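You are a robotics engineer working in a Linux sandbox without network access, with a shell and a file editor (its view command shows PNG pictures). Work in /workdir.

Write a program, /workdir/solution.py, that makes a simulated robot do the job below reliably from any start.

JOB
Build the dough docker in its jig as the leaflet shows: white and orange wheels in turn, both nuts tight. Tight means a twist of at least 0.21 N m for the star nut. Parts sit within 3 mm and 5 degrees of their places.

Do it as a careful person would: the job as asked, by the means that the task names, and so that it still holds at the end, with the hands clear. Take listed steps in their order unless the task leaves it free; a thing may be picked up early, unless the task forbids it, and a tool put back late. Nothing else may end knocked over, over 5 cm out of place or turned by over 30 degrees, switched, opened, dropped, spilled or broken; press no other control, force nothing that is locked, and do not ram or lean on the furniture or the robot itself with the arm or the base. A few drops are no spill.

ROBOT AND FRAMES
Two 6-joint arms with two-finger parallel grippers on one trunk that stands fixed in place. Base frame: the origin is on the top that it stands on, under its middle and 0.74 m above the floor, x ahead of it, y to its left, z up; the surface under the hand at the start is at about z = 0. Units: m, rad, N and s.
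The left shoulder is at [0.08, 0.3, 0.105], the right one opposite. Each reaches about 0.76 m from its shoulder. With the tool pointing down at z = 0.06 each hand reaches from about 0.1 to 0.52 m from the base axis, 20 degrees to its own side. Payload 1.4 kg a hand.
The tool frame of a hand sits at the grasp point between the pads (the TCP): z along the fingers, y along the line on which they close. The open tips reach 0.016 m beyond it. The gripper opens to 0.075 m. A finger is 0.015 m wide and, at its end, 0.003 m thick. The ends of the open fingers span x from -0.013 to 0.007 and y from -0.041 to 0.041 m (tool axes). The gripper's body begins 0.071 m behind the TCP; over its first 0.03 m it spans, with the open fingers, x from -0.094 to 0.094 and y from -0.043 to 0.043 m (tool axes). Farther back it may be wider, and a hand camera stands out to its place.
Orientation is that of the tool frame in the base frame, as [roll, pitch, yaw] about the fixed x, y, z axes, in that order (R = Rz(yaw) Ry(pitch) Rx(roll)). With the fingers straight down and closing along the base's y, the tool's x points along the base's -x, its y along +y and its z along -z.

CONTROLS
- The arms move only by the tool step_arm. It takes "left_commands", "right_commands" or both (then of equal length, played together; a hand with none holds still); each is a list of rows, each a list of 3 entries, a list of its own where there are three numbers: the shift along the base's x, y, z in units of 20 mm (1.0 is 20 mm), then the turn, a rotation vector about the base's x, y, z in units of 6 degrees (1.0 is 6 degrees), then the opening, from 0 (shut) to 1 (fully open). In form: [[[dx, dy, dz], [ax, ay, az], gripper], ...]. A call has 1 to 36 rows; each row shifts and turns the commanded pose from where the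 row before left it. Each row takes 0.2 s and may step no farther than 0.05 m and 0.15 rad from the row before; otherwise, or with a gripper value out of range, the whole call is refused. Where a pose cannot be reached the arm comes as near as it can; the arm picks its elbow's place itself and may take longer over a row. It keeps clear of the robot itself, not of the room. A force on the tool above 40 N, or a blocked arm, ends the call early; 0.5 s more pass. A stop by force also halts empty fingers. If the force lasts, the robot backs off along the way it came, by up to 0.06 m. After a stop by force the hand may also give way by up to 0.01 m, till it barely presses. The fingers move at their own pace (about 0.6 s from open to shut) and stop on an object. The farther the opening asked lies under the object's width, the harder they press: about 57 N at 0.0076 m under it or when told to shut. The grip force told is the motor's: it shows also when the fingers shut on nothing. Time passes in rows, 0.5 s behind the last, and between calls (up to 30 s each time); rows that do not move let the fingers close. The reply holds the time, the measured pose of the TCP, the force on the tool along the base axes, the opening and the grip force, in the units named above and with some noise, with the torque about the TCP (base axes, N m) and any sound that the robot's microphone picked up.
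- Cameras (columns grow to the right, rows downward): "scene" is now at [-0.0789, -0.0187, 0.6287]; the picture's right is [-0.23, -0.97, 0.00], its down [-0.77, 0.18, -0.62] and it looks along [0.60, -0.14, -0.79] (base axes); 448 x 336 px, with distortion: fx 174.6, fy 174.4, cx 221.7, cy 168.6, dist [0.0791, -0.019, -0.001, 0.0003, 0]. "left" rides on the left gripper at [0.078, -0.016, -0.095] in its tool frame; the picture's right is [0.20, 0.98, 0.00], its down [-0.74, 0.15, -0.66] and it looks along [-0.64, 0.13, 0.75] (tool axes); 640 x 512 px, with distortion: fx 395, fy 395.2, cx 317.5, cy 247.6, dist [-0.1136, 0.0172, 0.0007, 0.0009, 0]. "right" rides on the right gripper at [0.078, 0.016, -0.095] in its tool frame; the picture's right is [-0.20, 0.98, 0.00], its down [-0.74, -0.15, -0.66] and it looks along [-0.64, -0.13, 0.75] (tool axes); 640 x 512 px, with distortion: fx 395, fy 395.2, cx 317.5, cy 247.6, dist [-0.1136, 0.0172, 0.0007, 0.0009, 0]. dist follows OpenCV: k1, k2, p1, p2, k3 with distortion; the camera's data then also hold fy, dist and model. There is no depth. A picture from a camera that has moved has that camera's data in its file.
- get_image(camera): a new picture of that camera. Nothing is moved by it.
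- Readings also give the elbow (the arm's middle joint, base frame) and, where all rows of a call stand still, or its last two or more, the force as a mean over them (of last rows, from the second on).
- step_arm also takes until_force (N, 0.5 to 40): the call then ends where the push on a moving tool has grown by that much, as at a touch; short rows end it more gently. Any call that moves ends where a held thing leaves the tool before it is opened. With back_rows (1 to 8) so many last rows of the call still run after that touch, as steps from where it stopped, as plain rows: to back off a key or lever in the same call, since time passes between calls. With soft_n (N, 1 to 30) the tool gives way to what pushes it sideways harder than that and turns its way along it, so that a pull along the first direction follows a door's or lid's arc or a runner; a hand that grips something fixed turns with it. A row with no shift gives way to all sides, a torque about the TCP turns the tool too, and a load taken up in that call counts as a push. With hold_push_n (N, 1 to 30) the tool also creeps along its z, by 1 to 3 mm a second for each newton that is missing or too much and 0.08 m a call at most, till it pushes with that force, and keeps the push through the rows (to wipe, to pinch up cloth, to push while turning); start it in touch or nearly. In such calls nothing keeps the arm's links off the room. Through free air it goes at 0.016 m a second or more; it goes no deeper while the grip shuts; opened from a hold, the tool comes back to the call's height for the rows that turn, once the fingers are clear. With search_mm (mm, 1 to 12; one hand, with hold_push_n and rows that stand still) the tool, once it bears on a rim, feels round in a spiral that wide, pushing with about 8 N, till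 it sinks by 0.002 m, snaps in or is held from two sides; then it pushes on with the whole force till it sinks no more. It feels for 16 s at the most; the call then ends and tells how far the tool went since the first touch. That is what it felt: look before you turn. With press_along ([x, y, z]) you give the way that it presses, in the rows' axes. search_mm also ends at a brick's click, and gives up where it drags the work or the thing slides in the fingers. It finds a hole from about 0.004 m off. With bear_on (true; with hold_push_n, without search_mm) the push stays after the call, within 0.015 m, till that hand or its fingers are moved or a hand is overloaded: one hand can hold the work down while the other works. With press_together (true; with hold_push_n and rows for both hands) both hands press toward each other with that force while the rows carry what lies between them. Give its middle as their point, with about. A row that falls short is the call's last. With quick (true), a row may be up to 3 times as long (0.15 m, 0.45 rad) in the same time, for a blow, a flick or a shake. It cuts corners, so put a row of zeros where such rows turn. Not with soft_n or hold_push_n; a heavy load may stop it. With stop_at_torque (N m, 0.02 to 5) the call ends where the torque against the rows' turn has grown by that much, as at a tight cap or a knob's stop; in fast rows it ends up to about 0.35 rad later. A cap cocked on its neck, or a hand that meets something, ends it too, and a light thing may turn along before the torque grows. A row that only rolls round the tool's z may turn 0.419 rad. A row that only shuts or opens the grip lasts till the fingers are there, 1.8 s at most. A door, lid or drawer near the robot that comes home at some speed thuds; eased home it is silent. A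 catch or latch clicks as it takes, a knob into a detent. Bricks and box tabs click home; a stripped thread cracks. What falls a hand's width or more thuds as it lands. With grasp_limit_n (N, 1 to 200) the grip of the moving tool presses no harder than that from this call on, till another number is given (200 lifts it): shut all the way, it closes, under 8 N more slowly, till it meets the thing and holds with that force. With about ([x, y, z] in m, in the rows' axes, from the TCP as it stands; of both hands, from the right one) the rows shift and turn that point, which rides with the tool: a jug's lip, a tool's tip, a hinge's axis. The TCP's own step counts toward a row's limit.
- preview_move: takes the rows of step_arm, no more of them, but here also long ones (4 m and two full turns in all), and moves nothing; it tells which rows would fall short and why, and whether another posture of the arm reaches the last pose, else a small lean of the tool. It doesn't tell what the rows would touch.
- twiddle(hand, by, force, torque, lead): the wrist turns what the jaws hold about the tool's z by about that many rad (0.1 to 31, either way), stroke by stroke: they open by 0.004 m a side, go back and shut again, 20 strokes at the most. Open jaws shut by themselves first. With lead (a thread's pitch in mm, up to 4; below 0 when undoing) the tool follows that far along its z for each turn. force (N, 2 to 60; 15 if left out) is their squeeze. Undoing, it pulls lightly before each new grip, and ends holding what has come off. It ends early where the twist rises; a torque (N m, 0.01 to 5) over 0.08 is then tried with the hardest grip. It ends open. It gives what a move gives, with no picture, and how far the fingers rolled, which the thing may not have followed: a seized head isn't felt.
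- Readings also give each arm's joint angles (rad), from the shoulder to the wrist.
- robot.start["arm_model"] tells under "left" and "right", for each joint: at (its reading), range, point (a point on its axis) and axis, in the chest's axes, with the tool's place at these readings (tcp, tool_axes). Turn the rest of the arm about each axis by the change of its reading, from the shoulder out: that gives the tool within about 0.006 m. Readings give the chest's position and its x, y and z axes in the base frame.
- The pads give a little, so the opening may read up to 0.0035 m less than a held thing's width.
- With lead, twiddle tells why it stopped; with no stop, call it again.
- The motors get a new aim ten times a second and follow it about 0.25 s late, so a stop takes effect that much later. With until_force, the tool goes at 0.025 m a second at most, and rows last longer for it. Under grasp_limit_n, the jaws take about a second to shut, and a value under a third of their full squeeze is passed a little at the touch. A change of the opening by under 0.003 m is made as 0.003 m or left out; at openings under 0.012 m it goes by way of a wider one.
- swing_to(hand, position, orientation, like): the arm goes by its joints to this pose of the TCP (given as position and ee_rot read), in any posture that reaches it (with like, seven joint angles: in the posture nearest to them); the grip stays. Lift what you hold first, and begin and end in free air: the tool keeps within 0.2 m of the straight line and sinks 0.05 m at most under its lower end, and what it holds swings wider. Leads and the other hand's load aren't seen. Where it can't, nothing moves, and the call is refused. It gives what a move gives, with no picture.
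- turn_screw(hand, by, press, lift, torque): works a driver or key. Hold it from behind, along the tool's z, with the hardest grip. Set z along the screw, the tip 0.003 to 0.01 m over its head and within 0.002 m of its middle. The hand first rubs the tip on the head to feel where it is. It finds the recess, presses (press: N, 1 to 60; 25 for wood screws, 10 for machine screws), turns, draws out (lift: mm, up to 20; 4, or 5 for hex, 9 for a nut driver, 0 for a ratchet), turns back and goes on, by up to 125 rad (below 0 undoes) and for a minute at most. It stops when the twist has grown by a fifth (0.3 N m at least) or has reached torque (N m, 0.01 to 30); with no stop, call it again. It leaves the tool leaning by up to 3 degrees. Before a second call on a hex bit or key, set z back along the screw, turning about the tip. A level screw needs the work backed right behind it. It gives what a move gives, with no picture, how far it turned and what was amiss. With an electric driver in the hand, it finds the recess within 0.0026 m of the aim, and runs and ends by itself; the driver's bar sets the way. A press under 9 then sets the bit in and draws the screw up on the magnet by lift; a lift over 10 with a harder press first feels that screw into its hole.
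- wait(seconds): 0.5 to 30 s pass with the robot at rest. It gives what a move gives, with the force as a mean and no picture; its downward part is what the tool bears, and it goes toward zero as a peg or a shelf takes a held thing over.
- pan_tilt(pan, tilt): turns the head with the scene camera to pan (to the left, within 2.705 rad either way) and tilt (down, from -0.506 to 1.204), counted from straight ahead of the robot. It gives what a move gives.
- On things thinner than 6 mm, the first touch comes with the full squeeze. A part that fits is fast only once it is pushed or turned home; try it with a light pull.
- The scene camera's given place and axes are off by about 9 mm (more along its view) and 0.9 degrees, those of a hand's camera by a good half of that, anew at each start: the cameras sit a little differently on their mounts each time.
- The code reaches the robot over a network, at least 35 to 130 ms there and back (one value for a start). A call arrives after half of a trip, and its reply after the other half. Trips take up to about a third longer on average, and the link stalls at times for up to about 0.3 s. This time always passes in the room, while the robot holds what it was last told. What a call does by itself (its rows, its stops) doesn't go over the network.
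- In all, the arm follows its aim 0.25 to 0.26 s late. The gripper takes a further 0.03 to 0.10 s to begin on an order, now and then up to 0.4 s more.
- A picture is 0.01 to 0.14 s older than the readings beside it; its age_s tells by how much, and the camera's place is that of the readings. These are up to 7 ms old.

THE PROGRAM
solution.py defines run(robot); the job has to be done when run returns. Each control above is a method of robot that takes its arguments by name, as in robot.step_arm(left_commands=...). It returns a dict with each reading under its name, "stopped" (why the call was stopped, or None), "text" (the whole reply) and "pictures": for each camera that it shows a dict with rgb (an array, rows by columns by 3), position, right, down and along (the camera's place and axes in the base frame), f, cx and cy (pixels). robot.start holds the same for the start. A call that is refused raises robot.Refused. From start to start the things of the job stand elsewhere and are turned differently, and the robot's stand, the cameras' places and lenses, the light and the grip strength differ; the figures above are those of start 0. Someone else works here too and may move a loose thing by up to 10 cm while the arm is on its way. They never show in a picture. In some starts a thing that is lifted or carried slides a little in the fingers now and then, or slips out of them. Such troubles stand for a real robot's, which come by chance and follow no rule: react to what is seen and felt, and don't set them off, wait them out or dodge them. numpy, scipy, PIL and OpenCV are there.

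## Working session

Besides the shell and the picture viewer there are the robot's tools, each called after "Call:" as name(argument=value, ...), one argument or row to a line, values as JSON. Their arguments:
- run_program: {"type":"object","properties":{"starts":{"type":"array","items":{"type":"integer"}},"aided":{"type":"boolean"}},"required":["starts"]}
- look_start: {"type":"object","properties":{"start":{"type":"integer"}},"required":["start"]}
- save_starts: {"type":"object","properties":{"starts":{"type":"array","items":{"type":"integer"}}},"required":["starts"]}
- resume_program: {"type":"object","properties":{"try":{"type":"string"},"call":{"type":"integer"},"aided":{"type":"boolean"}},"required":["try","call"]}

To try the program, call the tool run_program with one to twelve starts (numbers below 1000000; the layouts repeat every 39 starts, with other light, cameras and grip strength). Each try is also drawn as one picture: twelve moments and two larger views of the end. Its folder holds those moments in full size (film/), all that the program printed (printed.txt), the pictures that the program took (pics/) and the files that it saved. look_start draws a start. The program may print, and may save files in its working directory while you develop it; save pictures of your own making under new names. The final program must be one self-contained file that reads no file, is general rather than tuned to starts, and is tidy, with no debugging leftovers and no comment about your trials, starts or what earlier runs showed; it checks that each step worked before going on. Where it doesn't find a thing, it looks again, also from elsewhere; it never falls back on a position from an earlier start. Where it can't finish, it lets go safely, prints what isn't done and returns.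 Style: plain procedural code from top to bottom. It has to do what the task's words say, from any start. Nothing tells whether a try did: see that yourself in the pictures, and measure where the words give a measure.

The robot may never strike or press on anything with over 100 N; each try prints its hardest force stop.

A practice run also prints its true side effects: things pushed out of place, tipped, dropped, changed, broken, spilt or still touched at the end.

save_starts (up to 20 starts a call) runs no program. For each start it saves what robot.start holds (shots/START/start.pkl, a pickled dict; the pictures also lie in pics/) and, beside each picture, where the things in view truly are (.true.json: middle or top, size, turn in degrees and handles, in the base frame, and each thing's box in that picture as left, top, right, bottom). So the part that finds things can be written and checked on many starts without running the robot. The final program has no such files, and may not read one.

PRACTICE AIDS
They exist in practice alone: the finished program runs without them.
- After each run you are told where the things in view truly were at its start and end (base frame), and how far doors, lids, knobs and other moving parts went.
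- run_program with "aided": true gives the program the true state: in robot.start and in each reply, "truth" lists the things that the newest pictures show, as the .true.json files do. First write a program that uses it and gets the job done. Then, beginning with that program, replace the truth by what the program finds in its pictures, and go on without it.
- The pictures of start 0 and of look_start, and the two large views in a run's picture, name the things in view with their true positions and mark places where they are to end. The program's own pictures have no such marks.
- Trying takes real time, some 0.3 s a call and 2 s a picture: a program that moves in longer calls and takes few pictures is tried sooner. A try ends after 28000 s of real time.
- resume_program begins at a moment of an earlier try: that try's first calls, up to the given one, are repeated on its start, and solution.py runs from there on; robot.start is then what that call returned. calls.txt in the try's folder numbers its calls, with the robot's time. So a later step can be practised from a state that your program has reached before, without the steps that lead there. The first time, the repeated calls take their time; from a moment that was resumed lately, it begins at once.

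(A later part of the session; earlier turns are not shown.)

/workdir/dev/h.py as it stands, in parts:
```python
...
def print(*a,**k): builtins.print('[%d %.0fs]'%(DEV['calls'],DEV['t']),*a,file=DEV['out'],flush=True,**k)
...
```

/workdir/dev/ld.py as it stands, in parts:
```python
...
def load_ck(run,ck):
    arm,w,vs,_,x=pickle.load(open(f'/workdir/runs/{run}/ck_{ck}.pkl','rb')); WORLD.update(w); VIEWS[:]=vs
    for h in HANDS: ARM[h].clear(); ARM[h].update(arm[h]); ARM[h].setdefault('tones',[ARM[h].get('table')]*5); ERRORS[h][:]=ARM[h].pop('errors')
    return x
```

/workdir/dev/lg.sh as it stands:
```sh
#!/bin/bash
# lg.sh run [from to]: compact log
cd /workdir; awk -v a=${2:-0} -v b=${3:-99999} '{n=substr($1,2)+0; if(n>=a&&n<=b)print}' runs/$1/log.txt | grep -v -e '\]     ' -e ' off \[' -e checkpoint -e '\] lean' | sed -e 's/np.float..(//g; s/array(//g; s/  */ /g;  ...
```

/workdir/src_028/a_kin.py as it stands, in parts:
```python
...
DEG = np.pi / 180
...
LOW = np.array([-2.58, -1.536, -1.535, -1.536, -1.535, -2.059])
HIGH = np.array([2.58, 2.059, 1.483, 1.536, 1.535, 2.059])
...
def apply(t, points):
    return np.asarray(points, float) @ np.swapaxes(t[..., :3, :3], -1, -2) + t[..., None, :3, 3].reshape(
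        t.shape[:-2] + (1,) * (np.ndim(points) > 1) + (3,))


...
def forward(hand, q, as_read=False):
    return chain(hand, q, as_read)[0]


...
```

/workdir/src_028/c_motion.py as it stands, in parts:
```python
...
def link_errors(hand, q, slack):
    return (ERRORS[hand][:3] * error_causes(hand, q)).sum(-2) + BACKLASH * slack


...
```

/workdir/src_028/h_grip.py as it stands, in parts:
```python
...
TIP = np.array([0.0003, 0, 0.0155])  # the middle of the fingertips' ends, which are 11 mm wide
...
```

```bash
cd /workdir && cat dev/h.py src/c_motion.py src/h_grip.py
```

```text
# ======== dev harness
import pickle,time,traceback,builtins,sys,os
np.set_printoptions(precision=2,suppress=True,linewidth=200)
DEV={'calls':0,'truth':{},'pics':[],'t':0.,'out':open('log.txt','w'),'stops':0}
def print(*a,**k): builtins.print('[%d %.0fs]'%(DEV['calls'],DEV['t']),*a,file=DEV['out'],flush=True,**k)
say=builtins.print
class Proxy:
    def __init__(s,r): s.r=r; s.start=r.start; s.Refused=r.Refused
    def __getattr__(s,n):
        def call(**k):
            DEV['calls']+=1
            r=getattr(s.r,n)(**k)
            DEV['t']=r.get('time_s',DEV['t']); DEV['last']=r
            if r.get('truth'): DEV['truth']=r['truth']
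            for line in r['text'].split('\n'):
                if any(w in line.lower() for w in('sound','heard','thud','click','slip','left the','crack')): print('!!',line[:200])
            if r.get('stopped'): print('!! stopped',r['stopped'])
            return r
        return call
_make_view=make_view
def make_view(hand,picture):
    v=_make_view(hand,picture); v['fits']=[]
    d=dict(call=DEV['calls'],hand=hand,slack=v['slack'],width=v['width'],truth=DEV['truth'],errors=ERRORS[hand].copy(),tag=DEV.get('tag',''))
    os.makedirs('p',exist_ok=True); pickle.dump(dict(d,pic=dict(picture)),open('p/%04d.pkl'%DEV['calls'],'wb')); DEV['pics'].append(dict(d,fits=v['fits'])); return v
_refine=refine
def refine(view,model,*a,**k):
    f=_refine(view,model,*a,**k)
    if f and 'fits' in view: view['fits'].append([np.float32(x) for x in f['debug'][:4]]); del view['fits'][:-12]
    return f
def light(v): return {k:x for k,x in v.items() if k not in('colours','rgb','fits')}
def checkpoint(extra=None):
    arm={h:{k:(x if k!='reply' else {a:b for a,b in x.items() if a!='pictures'}) for k,x in dict(a,errors=ERRORS[h]).items()} for h,a in ARM.items()}
    WORLD["rack"]=IN_RACK; pickle.dump((arm,WORLD,[light(v) for v in VIEWS],DEV['calls'],extra),open('ck_%d.pkl'%DEV['calls'],'wb')); print('checkpoint')
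def restore(path):
    arm,w,vs,DEV['calls'],extra=pickle.load(open(path,'rb'))
    for h in HANDS: ARM[h].clear(); ARM[h].update(arm[h]); ARM[h].setdefault('tones',[ARM[h].get('table')]*5); e=ARM[h].pop('errors'); ERRORS[h][:]=0; ERRORS[h][:len(e)]=e
    WORLD.update(w); IN_RACK[:]=w.get("rack",[]); VIEWS[:]=vs; return extra
def dump():
    for p in DEV['pics']:
        s=1.5; im=cv2.resize(np.asarray(pickle.load(open('p/%04d.pkl'%p['call'],'rb'))['pic']['rgb']),None,fx=s,fy=s,interpolation=cv2.INTER_CUBIC)
        for f in p.pop('fits')[-12:]:
            if f is None: continue
            for u,n,d,c in zip(*f):
                x,y=((u+0.5)*s-0.5).round().astype(int)
                if 0<=x<im.shape[1] and 0<=y<im.shape[0]: im[y,x]=(0,255,0) if abs(d)<0.7 and c>0.4 else (255,0,0) if c>0.4 else (255,255,0)
        im=np.ascontiguousarray(im[::-1,::-1,::-1]); cv2.putText(im,'%d %s %s'%(p['call'],p['hand'][0],p['tag']),(5,im.shape[0]-8),0,0.8,(255,255,255),2)
        cv2.imwrite('v_%04d.jpg'%p['call'],im,[1,93,cv2.IMWRITE_JPEG_SAMPLING_FACTOR,cv2.IMWRITE_JPEG_SAMPLING_FACTOR_444])
def mm(t,o): return difference(t,o)*np.r_[[1000]*3,[1/DEG]*3]
def show_cal():
    sd=np.sqrt(np.diag(np.linalg.inv(WORLD['normal'])))
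    for i,h in enumerate(HANDS):
        e=ERRORS[h]; s=sd[30*i:30*i+30].reshape(5,6); print(h,'off',e[0]/DEG,s[0]/DEG,'flex',e[1]/DEG,'bl',e[2]/DEG,'mount',e[3,:3]*1000,s[3,:3]*1000,e[3,3:]/DEG,'foot',e[4,:3]*1000,e[4,3:5]/DEG)
    print('jig',WORLD['jig'][:2,3]*1000,heading(WORLD['jig'])/DEG,np.array([s['surprise'] for v in VIEWS for s in v['sightings'] if s['of jig']]).round())
def vs_truth():
    T={}
    for p in DEV['pics']:
        for t in p['truth'] or []: T[tuple(t['centre'])]=t
    if not T: return
    C=np.array(list(T))
    for k in WORLD['things']:
        c=apply(k['pose'],SHAPES[k['kind']]['middle']); i=np.linalg.norm(C-c,axis=1).argmin(); print('   ',k['kind'],k['colour'],C[i]*1000,(c-C[i])*1000)
job=run
def main(robot): job(robot)
def run(robot):
    t=time.time()
    try: main(Proxy(robot))
    except Exception: e=traceback.format_exc(); print(e); say(e[-600:])
    checkpoint(); dump(); say('calls',DEV['calls'],'sim %.0f real %.0f cpu %.0f'%(DEV['t'],time.time()-t,time.process_time()),'MB',__import__('resource').getrusage(0).ru_maxrss//1024)
LAGS=[]
_play=play
def play(robot,hand,commands):
    m0=ARM[hand]['motors'].copy(); ok=_play(robot,hand,commands)
    if ok: LAGS.append((DEV['calls'],hand,m0,np.array(commands),backward(hand,read_pose(ARM[hand]['reply'],hand),as_read=True),np.r_[ARM[hand]['reply'][hand+'_contact_force'],ARM[hand]['reply'][hand+'_moment']]))
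    return ok
_dump=dump
def dump(): _dump(); pickle.dump(LAGS,open('lags.pkl','wb'))
def truth(name): return [(np.array(t['centre'])*1000,t['yaw'],t['tilt']) for t in DEV['truth'] or [] if name in t['name']]
def things(kind): return [t for t in WORLD['things'] if t['kind']==kind]
def feel(h): r=ARM[h]['reply']; return np.r_[r[h+'_contact_force'],r[h+'_moment']]
def aim_error(robot,h,bolt,hole):
    if not robot.start.get('truth') and not DEV['truth']: return ''
    look(robot,h); p=held_pose(h); k=ARM[h]['held']['kind']; c=apply(p,SHAPES[k]['middle'])
    T=[t for t in DEV['truth'] or [] if k in t['name']]; B=[t for t in DEV['truth'] or [] if 'long bolt' in t['name']]
    if not T or not B: return 'no truth'
    t=min(T,key=lambda t:np.linalg.norm(t['centre']-c)); off=(c-apply(p,hole))[:2]
    B=min(B,key=lambda t:np.linalg.norm(t['centre'][:2]-bolt['seat'][:2,3]))
    e=(np.array(t['centre'][:2])-off-B['centre'][:2])@turn(Z,azimuth_of(tool_pose(h)))[:2,:2]
    return 'true %.1f %.1f z %.1f lean %d'%(*e*1000,(t['centre'][2]-c[2])*1000,B['tilt'])


# ---------------------------------------------------------------- moving the soft arms
# A link stands at motor angle + offset + flex and play under gravity + backlash. A motor stops short of
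# its command by a friction lag, which is learned for both directions and fed forward.

ARM = {hand: {"slack": np.zeros(6), "lag": np.zeros((2, 6)), "grip": 1.0, "held": None, "tones": []} for hand in HANDS}
BACKLASH = np.array([0.16, 0.05, 0.02, 0.03, 0.04, 0.04]) * DEG
FRICTION = np.array([0.46, 0.5, 0.5, 1.2, 0.92, 0.75]) * DEG
STIFFNESS = np.array([80, 80, 80, 10, 10, 10])  # N m per rad


def gravity_torque(hand, q):
    tool, places, axes = chain(hand, q)
    masses = ((0.9, 1, places[..., 2, :]), (0.7, 2, places[..., 3, :]), (0.6, 3, places[..., 4, :]),
              (0.8, 5, apply(tool, [-0.03, 0, -0.1])))
    return sum(9.8 * mass * (np.arange(6) <= last) * np.cross(axes, where[..., None, :] - places)[..., 2]
               for mass, last, where in masses)


def error_causes(hand, q):
    """The factors of the first three rows of an arm's errors."""
    torque = gravity_torque(hand, q)
    return np.stack([np.ones_like(torque), torque, np.tanh(torque / 0.15)], -2)


def link_errors(hand, q, slack):
    return (ERRORS[hand][:3] * error_causes(hand, q)).sum(-2) + BACKLASH * slack


def friction_lag(hand, q, way):
    """How far commands must lead joints that move this way (+1, -1 or 0)."""
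    load = gravity_torque(hand, q) * [0, 1, 1, 0, 0, 0] * DEG
    return way * (FRICTION + 0.105 * np.abs(load) + np.where(way > 0, *ARM[hand]["lag"])) + 0.03 * load


def joints(hand):
    """The links' true angles now."""
    arm = ARM[hand]
    return arm["motors"] + link_errors(hand, arm["motors"], arm["slack"])


def tool_pose(hand):
    return forward(hand, joints(hand))


def follow_motors(arm, motors):
    arm["slack"] = np.clip(arm["slack"] - (motors - arm["motors"]) / BACKLASH, -1, 1)
    arm["motors"] = motors


def take_readings(reply):
    for hand, arm in ARM.items():
        motors = backward(hand, read_pose(reply, hand), as_read=True)
        if not np.abs(motors - read_joints(reply, hand)).max() < DEG:
            motors = read_joints(reply, hand)
        arm.setdefault("motors", motors)
        follow_motors(arm, motors)
        arm["width"] = reply[hand + "_width"]
        arm["reply"] = reply


def reset_command(robot, hand):
    """Sets the commanded pose to where the hand is, since it drifts from the sum of the rows."""
    reply = ARM[hand]["reply"]
    ARM[hand]["command"] = read_pose(reply, hand)
    take_readings(robot.swing_to(hand=hand, position=reply[hand + "_position"], orientation=reply[hand + "_ee_rot"],
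                                 like=reply[hand + "_joint angles"]))


def play(robot, hand, commands):
    """Sends joint commands as rows. False if the robot cut them short."""
    arm, rows = ARM[hand], []
    for goal in forward(hand, np.clip(commands, LOW + 0.002, HIGH - 0.002), as_read=True):
        shift = goal[:3, 3] - arm["command"][:3, 3]
        spin = rotvec(goal[:3, :3] @ arm["command"][:3, :3].T)
        n = int(max(np.linalg.norm(shift) / 0.049, np.linalg.norm(spin) / 0.148)) + 1
        rows += [[(shift / n / 0.02).tolist(), (spin / n / (6 * DEG)).tolist(), float(arm["grip"])]] * n
        arm["command"] = goal
    for first in range(0, len(rows), 36):
        reply = robot.step_arm(**{hand + "_commands": rows[first:first + 36]})
        if reply["stopped"] or "out of reach" in reply["text"]:
            print("cut short:", reply["stopped"] or reply["text"].split("time_s")[0])
            take_readings(reply)
            reset_command(robot, hand)
            return False
    arm["reply"] = reply
    return True


def follow(robot, hand, path, free=False, boost=0.0, torque=0.0):
    """Takes the links through a path of true joint angles, one per row. A move in `free` air teaches the lag."""
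    arm = ARM[hand]
    path, start, before = np.atleast_2d(path), joints(hand), arm["motors"]
    way, rest = np.zeros_like(path), start.copy()
    for i, q in enumerate(path):
        moves = np.abs(q - rest) > 0.06 * DEG
        way[i] = np.where(moves, np.sign(q - rest), way[i - 1] if i else 0)
        rest[moves] = q[moves]
    motors = path - link_errors(hand, path - ERRORS[hand][0], np.where(way, -way, arm["slack"]))
    commands = motors + friction_lag(hand, motors, way) + boost * way + torque / STIFFNESS
    if not play(robot, hand, np.vstack([commands[0] - (path[0] - start), commands, commands[-1]])):
        return False
    for passed in motors[:-2]:
        follow_motors(arm, passed)
    take_readings(arm["reply"])
    short = (motors[-1] - arm["motors"]) * way[-1] + boost
    moved = (arm["motors"] - before) * way[-1] > 0.3 * DEG
    arm["lag"] += 0.15 * free * moved * np.clip(short, -0.5 * DEG, 0.5 * DEG) * [way[-1] > 0, way[-1] < 0]
    return True


def joint_line(hand, start, goal, speed=0.035):
    """An eased straight line in joint space, with at most `speed` metres a row."""
    tools = forward(hand, np.linspace(start, goal, 9))
    length = max(np.linalg.norm(np.diff(tools[:, :3, 3], axis=0), axis=1).sum(), 0.3 * np.abs(goal - start).max())
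    n = int(1.5 * length / speed) + 2
    share = np.linspace(0, 1, n + 1)[1:, None]
    return start + (goal - start) * share ** 2 * (3 - 2 * share)


def straight_line(hand, goal, speed, start=None):
    """Joint angles along a straight line of the tool, with at most `speed` metres a row."""
    start = tool_pose(hand) if start is None else start
    shift, spin = goal[:3, 3] - start[:3, 3], rotvec(goal[:3, :3] @ start[:3, :3].T)
    n = int(max(np.linalg.norm(shift), 0.15 * np.linalg.norm(spin)) / speed) + 1
    share = np.linspace(0, 1, n + 1)[1:, None]
    return backward(hand, pose(start[:3, 3] + share * shift, rotmat(share * spin) @ start[:3, :3]))


def slide(robot, hand, goal, speed=0.008, free=False):
    path = straight_line(hand, goal, speed)
    return np.isfinite(path).all() and follow(robot, hand, path, free)


def press(robot, hand, goal, point, force, speed=0.002):
    """Like slide, while a point of the hand bears on something with this force."""
    path = straight_line(hand, goal, speed)
    tools, places, axes = chain(hand, path)
    torque = np.cross(axes, apply(tools, point)[:, None] - places) @ force
    return np.isfinite(path).all() and follow(robot, hand, path, torque=torque)


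def sink(robot, hand, point, depth):
    """Lowers a point of the hand by about a depth, in such a way that what stops it is pressed straight down."""
    q = joints(hand)
    tool, places, axes = chain(hand, q)
    slopes = np.cross(axes, apply(tool, point) - places)[:, 2]
    step = slopes / STIFFNESS
    return follow(robot, hand, q - np.outer([0.5, 1], step * depth / (slopes @ step)))


def lift(robot, hand, height):
    """Raises the hand: straight up as far as the arm can, and from there by the shoulder."""
    tool = tool_pose(hand)
    line = straight_line(hand, pose(height * Z) @ tool, 0.008)
    able = int(np.cumprod(joint_margin(hand, line) > 0.02).sum())
    path = np.vstack([joints(hand), line[:able]])
    step = height / len(line) / max(np.linalg.norm((tool[:3, 3] - BASE[hand])[:2]) - 0.02, 0.15)
    arc = path[-1] - np.outer(np.arange(1, len(line) - able + 1), step * np.eye(6)[1])
    return follow(robot, hand, np.vstack([path[1:], arc]), free=able == len(line))


def settle(robot, hand, goal, point=(0, 0, 0.012), tolerance=(0.6, 0.6, 0.8), tries=8):
    """Brings a point of the hand to where it is at the goal pose, to within so many millimetres.

    A sticking joint cannot make a tiny step, so each try moves only the joints that help most,
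    and a wrist joint takes a run-up.
    """
    weights = np.r_[1000 / np.array(tolerance), [1 / (0.8 * DEG)] * 3]
    boosts = np.zeros((2, 6))
    reset_command(robot, hand)
    for attempt in range(tries + 1):
        q = joints(hand)
        tool, places, axes = chain(hand, q)
        here = apply(tool, point)
        miss = weights * np.r_[apply(goal, point) - here, rotvec(goal[:3, :3] @ tool[:3, :3].T)]
        if miss @ miss < 1.5 or attempt == tries:
            return miss @ miss < 6
        slopes = weights[:, None] * np.c_[np.cross(axes, here - places), axes].T
        best = (np.inf, None)
        for choice in range(1, 64):
            used = choice >> np.arange(6) & 1
            step = np.linalg.lstsq(slopes * used, miss, rcond=None)[0] * used
            step[:3] = np.sign(step[:3]) * np.maximum(np.abs(step[:3]), 0.22 * DEG)
            cost = ((miss - slopes @ step) ** 2).sum() + ((slopes * used * 0.1 * DEG) ** 2).sum()
            best = min(best, (cost, step), key=lambda option: option[0])
        step = best[1]
        run_up = np.sign(step) * (np.abs(step) < 0.35 * DEG) * (np.arange(6) > 2) * 0.6 * DEG
        path = [q + step - run_up] * 3 * int(run_up.any()) + [q + step - run_up / 2, q + step]
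        if not follow(robot, hand, path, True, np.where(step > 0, *boosts)):
            return False
        short = (q + step - joints(hand)) * np.sign(step)
        boosts += 0.6 * np.clip(short, -0.3 * DEG, 0.3 * DEG) * [step > 0, step < 0]


def set_grip(robot, hand, width, force=200):
    """Opens the jaws to a width, or shuts them with at most this force."""
    ARM[hand]["grip"] = min(width / 0.075, 1.0)
    rows = {hand + "_commands": [[[0, 0, 0], [0, 0, 0], float(ARM[hand]["grip"])]]}
    take_readings(robot.step_arm(grasp_limit_n=force, **rows))
    return ARM[hand]["width"]


# ---------------------------------------------------------------- choosing how to hold a part

TIP = np.array([0.0003, 0, 0.0155])  # the middle of the fingertips' ends, which are 11 mm wide
JIG_TOP, BOLT_TOP = 0.018, 0.16
# width: between the pads; turns: how many turned poses look alike; azimuths, tilts: of the hand, in degrees;
# spots: x and z on the part of the fingertips' lowest corner. The first tilts and spots are liked best.
GRIPS = {
    "bolt": dict(width=0.008, turns=4, azimuths=range(0, 360, 15), tilts=(16, 10, 20), spots=[(0, 0.086)]),
    "side arm": dict(width=0.0237, turns=2, azimuths=(0, 180), tilts=(24, 18, 30, 12, 36),
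                     spots=[(0, 0.001), (-0.025, 0.001), (0.025, 0.001)]),
    "wheel": dict(width=0.03, turns=10, azimuths=range(0, 360, 36), tilts=(22, 28, 16, 34), spots=[(0, 0.0135)]),
    "handle": dict(width=0.0176, turns=1, azimuths=range(0, 360, 15), tilts=(30, 25, 35, 40, 45, 50),
                   spots=[(0, 0.066), (0, 0.076)]),
    "nut": dict(width=0.03, turns=6, azimuths=range(30, 360, 60), tilts=(22, 16, 28, 34), spots=[(0, 0.004)]),
}
# What goes where, in the leaflet's order: kind, colour, x and z in the jig's frame.
STEPS = ([("bolt", None, x, 0.01) for x in POCKETS[::-1]] + [("side arm", "blue", np.mean(POCKETS), 0.018)]
         + [("wheel", ("white", "orange")[i % 2], POCKETS[0], 0.026 + 0.022 * i) for i in range(5)]
         + [("handle", "blue", POCKETS[1], 0.026), ("side arm", "blue", np.mean(POCKETS), 0.138)]
         + [("nut", "black", x, 0.146) for x in POCKETS[::-1]])


def seat_of(step):
    return WORLD["jig"] @ pose([step[2], 0, step[3]])


def spun(t, angle):
    """A pose turned about its own z."""
    return t @ pose(rotation=turn(Z, angle))


def azimuth_of(tool):
    """The level direction, square to the closing of the jaws, that leads away from the hand's camera."""
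    return np.arctan2(-tool[..., 0, 1], tool[..., 1, 1])


def holds_of(azimuths, tilts, spots, skews=(0,), **_):
    """Tool poses in the frame of a part that they hold, azimuth by azimuth, and how little each is liked."""
    a, t, s, k = np.indices((len(azimuths), len(tilts), len(spots), len(skews))).reshape(4, -1)
    tilt, skew, (x, z) = np.take(tilts, t) * DEG, np.take(skews, k) * DEG, np.take(spots, s, axis=0).T
    pad = 0.003 * np.clip(tilt / (15 * DEG), -1, 1)
    point = np.c_[x, 0 * x, z + (0.0055 - np.abs(pad)) * np.abs(np.sin(tilt))]
    holds = spun(np.eye(4), np.take(azimuths, a) * DEG) @ aimed(point, skew, tilt, TIP + np.outer(pad, X))
    return holds, 0.2 * t + 0.5 * (s > 0) + np.abs(skew) / (10 * DEG)


def opening(kind, hold=np.eye(4)):
    """How wide the jaws open to take a part."""
    return GRIPS[kind]["width"] + 0.012 + 0.045 * abs(hold[0, 1]) * (kind == "side arm")


def hover_height(thing, tool):
    """How far over its grip the hand waits before it takes a thing, and lifts the thing afterwards."""
    top = max(apply(thing["pose"], SHAPES[thing["kind"]]["skin"])[:, 2].max(), 0.022)
    return top + 0.016 - apply(tool, TIP)[..., 2]


def entry_height(kind, seat):
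    """How far over its seat a part is about to meet its pocket or its bolts."""
    return (JIG_TOP if kind == "bolt" else BOLT_TOP) - seat[2, 3]


def columns(hand, tools, heights, width, but):
    """Joint margins and room to spare for tool poses (rows) that are raised by several heights (columns)."""
    q = backward(hand, raised(tools[:, None], heights))
    margin = joint_margin(hand, q)
    room = np.full(margin.shape, -1.0)
    able = margin.min(1) > 0.04
    if able.any():
        room[able] = clearance(hand, q[able].reshape(-1, 6), width, but).reshape(able.sum(), -1)
    return margin, room


def strain(margin, room):
    """A cost that grows as the joints near their stops and as the room runs out."""
    cost = (0.12 / np.maximum(margin, 0.01)) ** 2 + (0.008 / np.maximum(room + 0.002, 1e-4)) ** 2
    return np.where((margin > 0.04) & (room > 0), cost, np.inf)


def picking_cost(hand, thing, tools):
    heights = np.outer(hover_height(thing, tools), [0, 0.5, 1])
    margin, room = columns(hand, tools, heights, opening(thing["kind"]), [thing])
    return strain(margin.min(1), room.min(1))


def placing_cost(hand, thing, seat, tools):
    """The cost of tool poses that seat a part, and how far above its seat each has to let go of it."""
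    kind = thing["kind"]
    top = entry_height(kind, seat) + 0.012
    heights = np.linspace(0, top, int(top / 0.005) + 2)
    margin, room = columns(hand, tools, heights[None], opening(kind), [thing])
    room = np.minimum.accumulate(room[:, ::-1], axis=1)[:, ::-1]
    may_drop = heights < {"wheel": 0.085, "side arm": 0.085, "handle": 0.012}.get(kind, 0.001)
    cost = np.where(may_drop, strain(margin.min(1)[:, None], room) + (heights / 0.04) ** 2, np.inf)
    return cost.min(1), heights[cost.argmin(1)]


def choose_grip(thing, seat, attempt=0):
    """The cost, the hand and its pose on a part with which the part is best taken and seated.

    Later attempts come to other choices among the good ones.
    """
    grip, options = GRIPS[thing["kind"]], [(np.inf, None, None)]
    holds, dislike = holds_of(**grip)
    dislike = dislike + 2 * attempt * np.random.default_rng(attempt).random(len(holds))
    for hand in WORLD["hands"]:
        cost = picking_cost(hand, thing, thing["pose"] @ holds) + dislike
        if np.isfinite(cost).any():
            cost += np.tile(placing_cost(hand, thing, seat, seat @ holds)[0].reshape(grip["turns"], -1).min(0), grip["turns"])
            options.append((cost.min(), hand, holds[cost.argmin()]))
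    return min(options, key=lambda option: option[0])


def choose_turn(hand, seat):
    """The seat turned as suits the way the part is held, and the height at which to let go; None if nothing suits."""
    thing = ARM[hand]["held"]
    turns = GRIPS[thing["kind"]]["turns"]
    seats = spun(seat, np.arange(turns) * 2 * np.pi / turns)
    cost, drop = placing_cost(hand, thing, seat, seats @ inverse(thing["in hand"]))
    return (seats[cost.argmin()], drop[cost.argmin()]) if np.isfinite(cost.min()) else None


def choose_any_grip(thing):
    """Like choose_grip, for a flat part that is only to be moved on the table."""
    grip = dict(GRIPS[thing["kind"]], tilts=(10, 0, 20, -8, 28, -16, 35, -24, 42, -30, -35))
    if thing["kind"] == "side arm":
        grip.update(skews=(0, -15, 15, -30, 30, -45, 45))
    else:
        grip.update(skews=(0, -9, 9, -18, 18, -27, 27), spots=[(x, grip["spots"][0][1]) for x in (0, -0.005, 0.005)])
    holds, dislike = holds_of(**grip)
    costs = [picking_cost(hand, thing, thing["pose"] @ holds) + dislike for hand in WORLD["hands"]]
    which, best = np.unravel_index(np.argmin(costs), np.shape(costs))
    return costs[which][best], WORLD["hands"][which], holds[best]


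def cost_beside_stack(thing):
    """The cost of taking a part when the docker stands in the jig."""
    things = WORLD["things"]
    WORLD["things"] = things + [{"kind": step[0], "pose": seat_of(step)} for step in STEPS[:-1]]
    holds, dislike = holds_of(**GRIPS[thing["kind"]])
    cost = min((picking_cost(hand, thing, thing["pose"] @ holds) + dislike).min() for hand in WORLD["hands"])
    WORLD["things"] = things
    return cost


def choose_spot(hand, thing, hold):
    """A free spot on the table where a part held like this can be put down and then be taken well."""
    x, y = np.meshgrid(np.arange(0.1, 0.44, 0.02), np.arange(-0.6, 0.7, 0.02))
    spots = np.c_[x.ravel(), y.ravel(), 0 * x.ravel()]
    gaps = room_at(spots, placed_things([thing]), 0.1)
    safe = cv2.erode(WORLD["bare"].astype(np.uint8), np.ones((9, 9))) * area_between(WORLD["places"], 0)
    free = (gaps > 0.05) & (safe[cell_of(spots)] > 0)
    ahead, place = spots - BASE[hand], thing["pose"]
    cost = np.abs(np.linalg.norm(ahead, axis=1) - 0.27) - 2 * gaps + 0.2 * np.linalg.norm(spots - place[:3, 3], axis=1)
    best = (np.inf, None)
    for i in np.flatnonzero(free)[cost[free].argsort()][:60:3]:
        thing["pose"] = pose(spots[i], turn(Z, np.arctan2(ahead[i, 1], ahead[i, 0]) - azimuth_of(hold)))
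        total = picking_cost(hand, thing, (thing["pose"] @ hold)[None])[0]
        total += cost_beside_stack(thing) if np.isfinite(total) else 0
        best = min(best, (total, thing["pose"]), key=lambda option: option[0])
        if total < 8:
            break
    thing["pose"] = place
    return best[1]
```

```bash
cd /workdir && cat > dev/t76.py <<'EOF'
exec(open('/workdir/dev/ld.py').read())
run=sys.argv[1]; a,b=map(int,sys.argv[2:4])
ck=max(c for c in [int(f.split('_')[-1][:-4]) for f in glob.glob(f'runs/{run}/ck_*.pkl')] if c<=a); load_ck(run,ck)
for c,h,m0,cmd,m1,f in pickle.load(open(f'runs/{run}/lags.pkl','rb')):
    if a<=c<=b:
        T=lambda m:apply(forward(h,m+link_errors(h,m,np.zeros(6))),TIP)*1000
        print(c,h[0],len(cmd),'from',T(m0).round(1),'cmd',T(cmd[-1]).round(1),'to',T(m1).round(1),f.round(1)[:3])
EOF
python3 dev/t76.py 028_start57 152 172; grep -n "" runs/028_start57/printed.txt | head -20; W=200 dev/lg.sh 028_start69 100 700 | head -150
```

```text
153 r 3 from [ 162.8 -102.1  172.8] cmd [ 158.6 -100.   169.8] to [ 160.2 -103.6  170.8] [1.6 0.9 2.3]
154 r 12 from [ 160.2 -103.6  170.8] cmd [ 163.  -102.1   97.4] to [ 161.  -102.8   98.1] [2.2 1.4 0.9]
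156 r 7 from [ 161.1 -102.7   98. ] cmd [ 162.5 -102.9   94.6] to [ 163.8 -104.1   95.9] [-1.6 -1.2 -0.2]
158 r 6 from [ 163.4 -103.9   95.9] cmd [ 165.2 -105.2  129. ] to [ 164.9 -102.7  124.8] [-2.1 -0.3 -2.2]
161 r 17 from [ 164.7 -102.5  125.2] cmd [369.1  34.4 130.3] to [368.5  34.6 133.3] [-4.2 -3.1 -2.9]
162 r 7 from [368.5  34.6 133.3] cmd [375.6  40.7 119. ] to [379.9  47.4 125. ] [-1.9 -1.9 -1.8]
165 r 7 from [375.1  43.5 124.8] cmd [369.9  39.4 136.8] to [371.7  40.1 134. ] [-0.3  1.1  0.5]
166 r 7 from [371.7  40.1 134. ] cmd [374.6  43.9 122.7] to [371.8  40.4 128.2] [-3.1 -2.7 -1.5]
167 r 4 from [371.8  40.4 128.2] cmd [374.4  43.3 137.5] to [375.6  44.  138.7] [2.4 1.8 0.7]
171 r 29 from [374.9  43.5 136.6] cmd [ 236.1 -427.2  261.2] to [ 234.8 -424.2  261. ] [0.8 0.  1.5]
1:done 1
2:calls 1073 sim 2155 real 2195 cpu 265 MB 332
[152] jig [363.14 32.27] 0.19 [9. 2. 2. 11. 42. 18. 43. 5. 22. 2. 0. 4. 5. 2. 5. 1. 1. 2. 1. 1. 645. 1. 2. 4. 3. 4. 8. 1. 3. 3. 2.]
[152] STEP bolt None 0 cost 1.1 right (29.0), 16.0))
[156] located bolt (0.8, [-0. , 0.01, 0.13, -0.24, -0.22, -0.]))
[160] at grip [0.26 1.01 -0.11 -0.14 0.26 -0.47]
[163] wide 0.62 0.62 [-0.66 0.62 0.19 0.14 0.33 0.25]
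[163] in hand 0.62 0.62 [-0.68 0.62 0.22 0.17 0.3 0.3]
[166] in hand 0.74 0.74 [-0.83 0.85 0.28 0.31 0.36 0.85]
[166] pocket 0.84 [-0.45 -0.17 0.11 0. 0. 0.]
[170] over [51.23 53.67 7.37] [0.71 0.71 0.]
[170] touch [51.23 53.67 7.37] [-5.2 -5.9 4.7 -0.14 0.1 0.06]
[172] in hand 0.74 0.74 [-3.03 -0.39 0.71 -0.41 1.62 1.22]
[172] pocket 0.71 [0.23 0.37 0.22 0. 0. 0.]
[176] over [52.37 55.87 22.72] [0.71 0.71 0.]
[176] touch [52.37 55.87 22.72] [-2.3 -2.2 -1.6 0.04 -0.03 0.02]
[178] in hand 0.72 0.72 [-2.95 -0.38 1.08 -0.47 1.68 1.18]
[178] pocket 0.72 [0.96 0.47 0.35 0. 0. 0.]
[182] over [55.09 53.15 5.46] [0.71 0.71 0.]
[182] touch [55.09 53.15 5.46] [0.7 -0.7 9.3 -0.25 0.07 0.02]
[183] bolt in [14.39 11.26 6.99 2.24 -2.81 -0.37] [4.1 3.2 3.3 0.03 -0.06 0.05]
[185] wide 0.50 0.73 [-12.05 -7.53 -8.59 -4.08 5.91 -1.24]
[185] in hand 0.73 0.73 [-12.05 -7.53 -8.59 -4.08 5.91 -1.24]
[185] pocket 0.83 [-0.54 -0.4 -0.77 0. 0. 0.]
[189] over [-7.08 -6.83 6.33] [0.71 0.71 0.]
[190] touch [-4.17 -3.56 6.74] [-2. -3.2 -2.4 0.07 -0.01 0.01]
[191] pushed 0.8 [-0.18 -1.31 0.63] [-4.9 -4.3 -3.2 0.01 0.01 0.01]
[192] bolt in [-0.25 -1.56 -2.65 -0.58 0.34 -0.11] [3.9 2.6 2.5 -0.04 0.03 0.05]
[207] look around
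[352] found 12
[377] look around
[522] found 12
[522] STEP bolt None 1 cost 0.8 right (44.0), 16.0))
[526] located bolt (0.82, [0.03, 0.02, 0.25, -0.05, 0.09, 0.]))
[531] at grip [-0.55 -0.17 -0.66 0.11 0.3 0.01]
[534] wide 0.62 0.63 [-0.2 0.43 0.18 -0.18 0.27 0.81]
[534] in hand 0.62 0.62 [-0.29 0.36 0.4 -0.07 0.09 0.7]
[537] in hand 0.69 0.69 [-0.31 0.31 0.69 -0.07 0.1 1.26]
[537] pocket 0.73 [-1.31 1.39 -0.22 0. 0. 0.]
[541] over [45.17 49.24 6.88] [0.71 0.71 0.]
[541] touch [45.17 49.24 6.88] [-1.3 -1.1 3.3 -0.09 0.14 -0.06]
[543] in hand 0.71 0.71 [-2.31 -1.8 1.44 -1.31 1.33 2.07]
[543] pocket 0.69 [0.17 0.88 0.51 0. 0. 0.]
[547] over [12.33 15.76 8.14] [0.71 0.71 0.]
[548] touch [10.89 14.53 6.07] [2.2 1.3 9.2 0. 0.01 -0.02]
[549] bolt in [10.35 13.15 6.7 2.34 -1.76 -0.27] [3.6 4.1 3.7 0.06 0.05 0.06]
[551] in hand 0.67 0.67 [-1.52 -0.91 2.35 -0.91 1.11 4.84]
[551] pocket 0.72 [0.41 -1.17 -0.38 0. 0. 0.]
[555] over [38.47 41.54 8.39] [0.71 0.71 0.]
[556] touch [30.91 32.89 7.43] [-0.3 0. 0.3 -0.02 -0.03 -0.08]
[558] in hand 0.69 0.69 [-1.52 -0.98 2.81 -1.01 1.18 5.55]
[558] pocket 0.74 [-0.15 0.51 0.61 0. 0. 0.]
[562] over [18.68 20.42 7.97] [0.71 0.71 0.]
[563] touch [20.37 22.37 6.86] [1. 0.9 2.4 0.04 0.07 0.12]
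[565] in hand 0.69 0.69 [-1.18 -0.67 3.41 -0.91 1.09 4.18]
[565] pocket 0.70 [0.01 0.22 0.77 0. 0. 0.]
[569] over [15.6 16.43 11.31] [0.71 0.71 0.]
[570] touch [4.89 14.12 8.27] [3.8 6.5 2.1 0.07 -0.01 0.]
[574] in hand 0.71 0.71 [-1.02 -0.15 3.78 -0.67 1.05 5.33]
[574] pocket 0.73 [1.21 -0.77 0.65 0. 0. 0.]
[578] over [35.52 39.45 12.33] [0.71 0.71 0.]
[579] touch [19.7 21.1 7.49] [3.6 4.3 1.6 -0.01 0. -0.09]
[581] in hand 0.70 0.70 [-1.06 -0.36 3.93 -0.79 1.13 5.92]
[581] pocket 0.68 [-0.12 0.27 0.57 0. 0. 0.]
[585] over [18.89 19.21 21.94] [0.71 0.71 0.]
[586] touch [8.56 13.74 8.24] [0.3 0.8 -1.7 0.1 -0.01 0.03]
[588] wide 0.63 0.64 [-0.75 0.21 4.47 -0.22 0.51 6.29]
[588] in hand 0.63 0.63 [-0.58 0.35 3.99 -0.43 0.86 5.99]
[588] pocket 0.70 [0.27 0.19 0.81 0. 0. 0.]
[592] over [16.3 18.55 30.47] [0.71 0.71 0.]
[592] touch [16.3 18.55 30.47] [1.1 1.1 1.1 0.05 -0.06 -0.02]
[594] wide 0.16 0.26 [-8.02 -19.44 0.18 -2.97 -1.54 3.34]
[594] in hand 0.16 0.16 [1.72 -0.43 2.22 -0.84 -0.64 0.61]
[597] wide 0.17 0.30 [-4.48 -4.69 -1.04 -7.34 6.4 -0.62]
[597] in hand 0.17 0.17 [0.78 1.15 2.42 -0.02 -0.03 -0.94]
[602] look around
```

```bash
cd /workdir && cat > dev/t76.py <<'EOF'
exec(open('/workdir/dev/ld.py').read())
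run=sys.argv[1]; a,b=map(int,sys.argv[2:4])
ck=max(c for c in [int(f.split('_')[-1][:-4]) for f in glob.glob(f'runs/{run}/ck_*.pkl')] if c<=a); load_ck(run,ck)
for c,h,m0,cmd,m1,f in pickle.load(open(f'runs/{run}/lags.pkl','rb')):
    if a<=c<=b:
        T=lambda m:apply(forward(h,m+link_errors(h,m,np.zeros(6))),TIP)*1000
        print(c,h[0],len(cmd),'cmd',T(cmd[-1]).round(),'to',T(m1).round(),'q',(m1/DEG).round(1),'dcmd',((cmd[-1]-m0)/DEG).round(1),'dq',((m1-m0)/DEG).round(1))
print((LOW/DEG).round(),(HIGH/DEG).round())
EOF
python3 dev/t76.py 028_start69 160 178; python3 dev/t76.py 028_start57 160 168; cat src/a_kin.py
```

```text
160 r 7 cmd [ 264. -161.   94.] to [ 258. -166.   96.] q [ 33.2 -11.6  27.3  58.2  -3.5  12. ] dcmd [ 1.1  1.2 -0.2 -1.8  0.   1. ] dq [ 1.   0.4  0.  -0.4 -0.   0.1]
162 r 6 cmd [ 259. -166.  128.] to [ 259. -165.  124.] q [ 33.2 -11.2  20.6  64.6  -3.5  12. ] dcmd [-0.   1.  -8.2  8.   0.  -0. ] dq [ 0.1  0.4 -6.7  6.4 -0.1 -0.1]
165 r 18 cmd [360.  34. 117.] to [361.  31. 121.] q [ 47.   38.2 -40.4  76.2  -4.2  15. ] dcmd [ 14.4  51.1 -63.2  13.   -1.6   3.9] dq [ 13.8  49.3 -60.9  11.5  -0.7   3.1]
168 r 4 cmd [357.  33.  98.] to [380.  52. 105.] q [ 46.8  52.4 -62.2  85.1  -3.8  15.4] dcmd [  0.   17.  -25.2  17.8   1.3   1.3] dq [ -0.1  14.3 -21.9   9.    0.3   0.5]
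169 r 7 cmd [359.  29.  97.] to [406.  80. 106.] q [ 46.9  53.3 -63.   77.   -4.   15.4] dcmd [  0.   13.2 -24.9  20.1  -0.    0.9] dq [ 0.1  0.9 -0.7 -8.1 -0.2 -0. ]
170 r 4 cmd [353.  23. 101.] to [406.  80. 104.] q [ 46.9  54.2 -64.3  77.8  -3.9  15.4] dcmd [ -0.   15.5 -32.2  33.3   0.    1.4] dq [ 0.   0.9 -1.4  0.8  0.1  0. ]
171 r 3 cmd [405.  80. 130.] to [405.  78. 107.] q [ 46.9  51.5 -59.8  75.5  -4.1  15.4] dcmd [-0.  -2.9 -0.2  0.  -0.  -0. ] dq [-0.  -2.7  4.6 -2.3 -0.2  0. ]
174 r 4 cmd [361.  32. 107.] to [400.  73. 117.] q [ 46.8  53.5 -66.3  81.2  -4.   15.7] dcmd [ -0.    8.7 -18.6  24.8   0.    1.4] dq [-0.   2.  -6.8  5.8  0.2  0.3]
175 r 7 cmd [360.  31. 103.] to [408.  80. 109.] q [ 46.7  53.3 -63.6  77.1  -4.   15.7] dcmd [ -0.   11.4 -20.8  23.6  -0.    1.1] dq [-0.1 -0.2  2.8 -4.1  0.   0. ]
176 r 4 cmd [361.  30. 105.] to [409.  81. 119.] q [ 46.7  54.5 -68.3  79.5  -4.   15.7] dcmd [ -0.    9.8 -20.3  26.3  -0.   -0. ] dq [-0.   1.2 -4.8  2.4 -0.  -0.1]
177 r 4 cmd [411.  83. 126.] to [407.  79. 106.] q [ 46.7  50.8 -58.2  74.1  -4.1  15.7] dcmd [ 0.  -5.8 10.2 -6.9 -0.   0. ] dq [ 0.  -3.7 10.1 -5.4 -0.1  0.1]
[-148.  -88.  -88.  -88.  -88. -118.] [148. 118.  85.  88.  88. 118.]
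161 r 17 cmd [369.  34. 130.] to [369.  35. 133.] q [ 45.7  30.3 -29.6  66.6   6.5 -12.6] dcmd [-15.6  51.7 -57.4   4.3   8.1 -20.2] dq [-15.2  50.9 -56.7   3.7   6.9 -19.4]
162 r 7 cmd [376.  41. 119.] to [380.  47. 125.] q [ 45.7  45.9 -54.9  82.3   6.8 -12.8] dcmd [ -0.5  17.3 -27.1  18.7   1.4  -1. ] dq [  0.   15.6 -25.3  15.7   0.2  -0.2]
165 r 7 cmd [370.  39. 137.] to [372.  40. 134.] q [ 45.8  45.8 -57.1  86.    6.8 -12.6] dcmd [-0.  -0.3 -2.4  2.8  0.   1. ] dq [-0.  -0.1 -2.   2.3  0.1  0.1]
166 r 7 cmd [375.  44. 123.] to [372.  40. 128.] q [ 45.8  46.7 -57.3  86.2   6.8 -12.5] dcmd [ 0.   2.3 -1.5  0.  -0.   0.9] dq [ 0.   0.9 -0.2  0.1 -0.   0.1]
167 r 4 cmd [374.  43. 137.] to [376.  44. 139.] q [ 45.8  46.7 -59.7  86.4   6.8 -12.6] dcmd [ 0.  -0.3 -1.6  0.  -0.   0. ] dq [-0.1 -0.  -2.4  0.3  0.  -0.1]
[-148.  -88.  -88.  -88.  -88. -118.] [148. 118.  85.  88.  88. 118.]
from itertools import combinations

import numpy as np
import cv2
from scipy.spatial import ConvexHull
from scipy.spatial.transform import Rotation

DEG = np.pi / 180
X, Y, Z = np.eye(3)
HANDS = ("left", "right")

# ---------------------------------------------------------------- kinematics
# Joint angles are counted about +z, +y, +y, +y, +z, +x from the pose in which the upper arm
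# stands upright and the tool points ahead. A pose is a 4 x 4 matrix, lengths are in metres.

BASE = {"left": np.array([0.06, 0.3, 0.0]), "right": np.array([0.06, -0.3, 0.0])}
SIGNS = {"left": np.array([-1, 1, 1, 1, 1, -1]), "right": np.array([1, 1, 1, 1, -1, 1])}
AXES = np.array([Z, Y, Y, Y, Z, X])
LINKS = np.array([[0, 0, 0], [0.02, 0, 0.105], [0, 0, 0.264], [0.245, 0, 0.06], [0.074, 0, 0], [0, 0, 0]])
WRIST = np.array([-0.044, 0, -0.1663])
TOOL_AT_ZERO = np.array([-Z, Y, X]).T
LOW = np.array([-2.58, -1.536, -1.535, -1.536, -1.535, -2.059])
HIGH = np.array([2.58, 2.059, 1.483, 1.536, 1.535, 2.059])
# How an arm differs from its readings. Rows: joint offsets, flex per N m, play toward the side of the load,
# shift and turn of the camera, the same of the foot. Calibration starts from what is usual for this type of arm.
ERROR_UNITS = np.array([[DEG] * 6] * 3 + [[0.001] * 3 + [DEG] * 3] * 2)
USUAL_ERRORS = ERROR_UNITS * [[0, 0.33, 0, 0, 0, 0], [0, -0.04, -0.06, -0.3, -0.22, -0.2], [0, -0.07, 0, -0.1, -0.21, -0.05],
                              [0, 0, 0, 0, 0, 0], [0, 0, -1.4, 0, -1.14, 0]]
ERROR_SPREAD = ERROR_UNITS * [[0.6, 0.5, 0.5, 2, 2, 2], [0.01, 0.015, 0.03, 0.08, 0.1, 0.1], [0.03] * 6,
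                              [4, 4, 4, 0.4, 0.4, 0.4], [9, 3, 1.2, 0.2, 0.45, 0.01]]
ERRORS = {hand: USUAL_ERRORS.copy() for hand in HANDS}


def turn(axis, angle):
    """Rotation matrices about a unit axis, for one angle or an array of them."""
    k = np.cross(np.eye(3), axis)
    angle = np.asarray(angle, float)[..., None, None]
    return np.eye(3) + np.sin(angle) * k + (1 - np.cos(angle)) * (k @ k)


def pose(position=(0, 0, 0), rotation=np.eye(3)):
    position, rotation = np.asarray(position, float), np.asarray(rotation, float)
    out = np.zeros(np.broadcast_shapes(position.shape[:-1], rotation.shape[:-2]) + (4, 4))
    out[..., :3, :3], out[..., :3, 3], out[..., 3, 3] = rotation, position, 1
    return out


def inverse(t):
    back = np.swapaxes(t[..., :3, :3], -1, -2)
    return pose(-(back @ t[..., :3, 3:])[..., 0], back)


def apply(t, points):
    return np.asarray(points, float) @ np.swapaxes(t[..., :3, :3], -1, -2) + t[..., None, :3, 3].reshape(
        t.shape[:-2] + (1,) * (np.ndim(points) > 1) + (3,))


def rotvec(rotation):
    return Rotation.from_matrix(rotation).as_rotvec()


def rotmat(vector):
    return Rotation.from_rotvec(vector).as_matrix()


def nudged(t, step):
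    """A pose shifted and turned in its own axes by the six numbers of `step`."""
    return t @ pose(step[:3], rotmat(step[3:]))


def difference(t, other):
    between = inverse(t) @ other
    return np.concatenate([between[..., :3, 3], rotvec(between[..., :3, :3])], -1)


def gap(t, other):
    """The level distance between two poses."""
    return np.linalg.norm(t[..., :2, 3] - other[..., :2, 3], axis=-1)


def foot(hand, as_read):
    """Where an arm stands: truly, or as the robot's readings take it."""
    return pose(BASE[hand]) if as_read else nudged(pose(BASE[hand]), ERRORS[hand][4])


def chain(hand, q, as_read=False):
    """Tool pose, joint places and joint axes for joint angles of shape (..., 6)."""
    q, base = np.asarray(q, float), foot(hand, as_read)
    rotation, place, places, axes = base[:3, :3], base[:3, 3] + np.zeros(q.shape[:-1] + (3,)), [], []
    for i in range(6):
        place = place + rotation @ LINKS[i]
        rotation = rotation @ turn(AXES[i], q[..., i])
        places.append(place)
        axes.append(rotation @ AXES[i])
    rotation = rotation @ TOOL_AT_ZERO
    return pose(place - rotation @ WRIST, rotation), np.stack(places, -2), np.stack(axes, -2)


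def forward(hand, q, as_read=False):
    return chain(hand, q, as_read)[0]


def backward(hand, tool, as_read=False):
    """Joint angles (elbow up) for tool poses; NaN where the arm is too short."""
    tool = inverse(foot(hand, as_read)) @ tool
    wrist = tool[..., :3, 3] + tool[..., :3, :3] @ WRIST
    q1 = np.arctan2(wrist[..., 1], wrist[..., 0])
    m = turn(Z, -q1) @ tool[..., :3, :3] @ TOOL_AT_ZERO.T
    pitch = np.arctan2(-m[..., 2, 0], m[..., 0, 0])
    q5 = np.arcsin(np.clip(m[..., 1, 0], -1, 1))
    q6 = np.arctan2(-m[..., 1, 2], m[..., 1, 1])
    ahead = np.hypot(wrist[..., 0], wrist[..., 1]) - LINKS[1, 0] - LINKS[4, 0] * np.cos(pitch)
    up = wrist[..., 2] - LINKS[1, 2] + LINKS[4, 0] * np.sin(pitch)
    upper, fore = LINKS[2, 2], np.linalg.norm(LINKS[3])
    cosine = (ahead ** 2 + up ** 2 - upper ** 2 - fore ** 2) / (2 * upper * fore)
    bend = np.arccos(np.where(np.abs(cosine) < 1, cosine, np.nan))
    q2 = np.arctan2(ahead, up) - np.arctan2(fore * np.sin(bend), upper + fore * np.cos(bend))
    q3 = bend - np.arctan2(LINKS[3, 0], LINKS[3, 2])
    return np.stack([q1, q2, q3, pitch - q2 - q3, q5, q6], -1)


def joint_margin(hand, q):
    """How far the joints are from their stops and from a straight elbow."""
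    motors = q - ERRORS[hand][0]
    return np.nan_to_num(np.minimum(np.minimum(motors - LOW, HIGH - motors).min(-1), (q[..., 2] + 1.2) / 2), nan=-9)


def read_pose(reply, hand):
    return pose(reply[hand + "_position"], Rotation.from_euler("xyz", reply[hand + "_ee_rot"]).as_matrix())


def read_joints(reply, hand):
    return SIGNS[hand] * (np.delete(reply[hand + "_joint angles"], 2) - [0, 0, np.pi / 2, 0, np.pi / 2, 0])
```

```bash
cd /workdir && grep -l "left the tool" runs/*/log.txt | tr '\n' ' '; echo; grep -H "left the tool\|slipped" runs/02[2-8]*/log.txt | grep -v "stopped stopped\|cut short" | cut -c1-140; cat dev/moved.py; python3 dev/moved.py 028_start63 "docker handle" | head -30
```

```text
runs/022_start33/log.txt runs/026_start113/log.txt runs/028_start57/log.txt 
runs/022_start33/log.txt:[500 1230s] !! stopped in row 16 (left hand): the held thing left the tool; the commanded pose is now the measured 
runs/026_start113/log.txt:[608 1146s] !! stopped in row 8 (left hand): the held thing left the tool; the commanded pose is now the measured 
runs/028_start57/log.txt:[168 408s] !! stopped in row 1 (right hand): the held thing left the tool; the commanded pose is now the measured o
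runs/028_start57/log.txt:[169 409s] The bolt has slipped out of the fingers.
import pickle,glob,sys,numpy as np
# moved.py run [names]: when did things move (by truth)
run=sys.argv[1]; names=sys.argv[2].split(',') if len(sys.argv)>2 else ['']; known={}
for f in sorted(glob.glob(f'/workdir/runs/{run}/p/*.pkl')):
    p=pickle.load(open(f,'rb'))
    for t in p['truth'] or []:
        if not any(n in t['name'] for n in names): continue
        c=np.r_[np.array(t['centre'])*1000,t['yaw']/3,t['tilt']/3]; K=known.setdefault(t['name'],[])
        if all(np.abs(c-k).max()>2.5 for k in K):
            K.append(c)
            if p['call']>int(sys.argv[3] if len(sys.argv)>3 else 60): print(p['call'],t['name'],c[:3].astype(int).tolist(),t['yaw'],t['tilt'],end=' | ')
print()
172 docker handle [395, -104, 78] -22.0 2 | 
```

```bash
cd /workdir && grep -H "wide" runs/028*/log.txt | awk '{ if ($5-$4>0.1) print }' | cut -c1-150; dev/ov.sh 028_start63 | cut -c1-1500
```

```text
runs/028_start54/log.txt:[280 605s]   wide 0.22 0.74 [-0.46  0.48  0.45  0.14 -1.07 -9.69]
runs/028_start57/log.txt:[159 393s]   wide 0.37 0.65 [ -5.02  -7.01 -11.56  -2.72   1.95  -0.86]
runs/028_start57/log.txt:[163 400s]   wide 0.57 0.72 [ 3.43  3.38 -9.21  0.35 -0.63  0.03]
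runs/028_start57/log.txt:[335 727s]   wide 0.36 0.65 [-13.53 -13.94   4.4   -8.32   7.9    0.37]
runs/028_start63/log.txt:[163 409s]   wide 0.49 0.77 [-3.86  0.09  1.59  0.02 -2.   -1.27]
runs/028_start65/log.txt:[532 1170s]   wide 0.53 0.80 [ 4.27  0.25  0.94 -0.15 -0.76 -0.1 ]
runs/028_start67/log.txt:[98 290s]   wide 0.36 0.87 [-5.39 -0.67  0.87  0.28 -0.09  1.31]
runs/028_start69/log.txt:[185 468s]   wide 0.50 0.73 [-12.05  -7.53  -8.59  -4.08   5.91  -1.24]
runs/028_start69/log.txt:[597 1244s]   wide 0.17 0.30 [-4.48 -4.69 -1.04 -7.34  6.4  -0.62]
== 028_start63
152:aside w |168:boR b |205:boR w ih.47 b |242:siL ox17 F13 |544:si1L o o STUCK |595:whL w o |635:whL o |675:whL o |712:whR o |759:whL o |799:haR noloc F13 |893:ha1R noloc F13 |981:ha2R noloc F13 |1072:ha3R noloc F13 |1163:ha4R noloc F13
```

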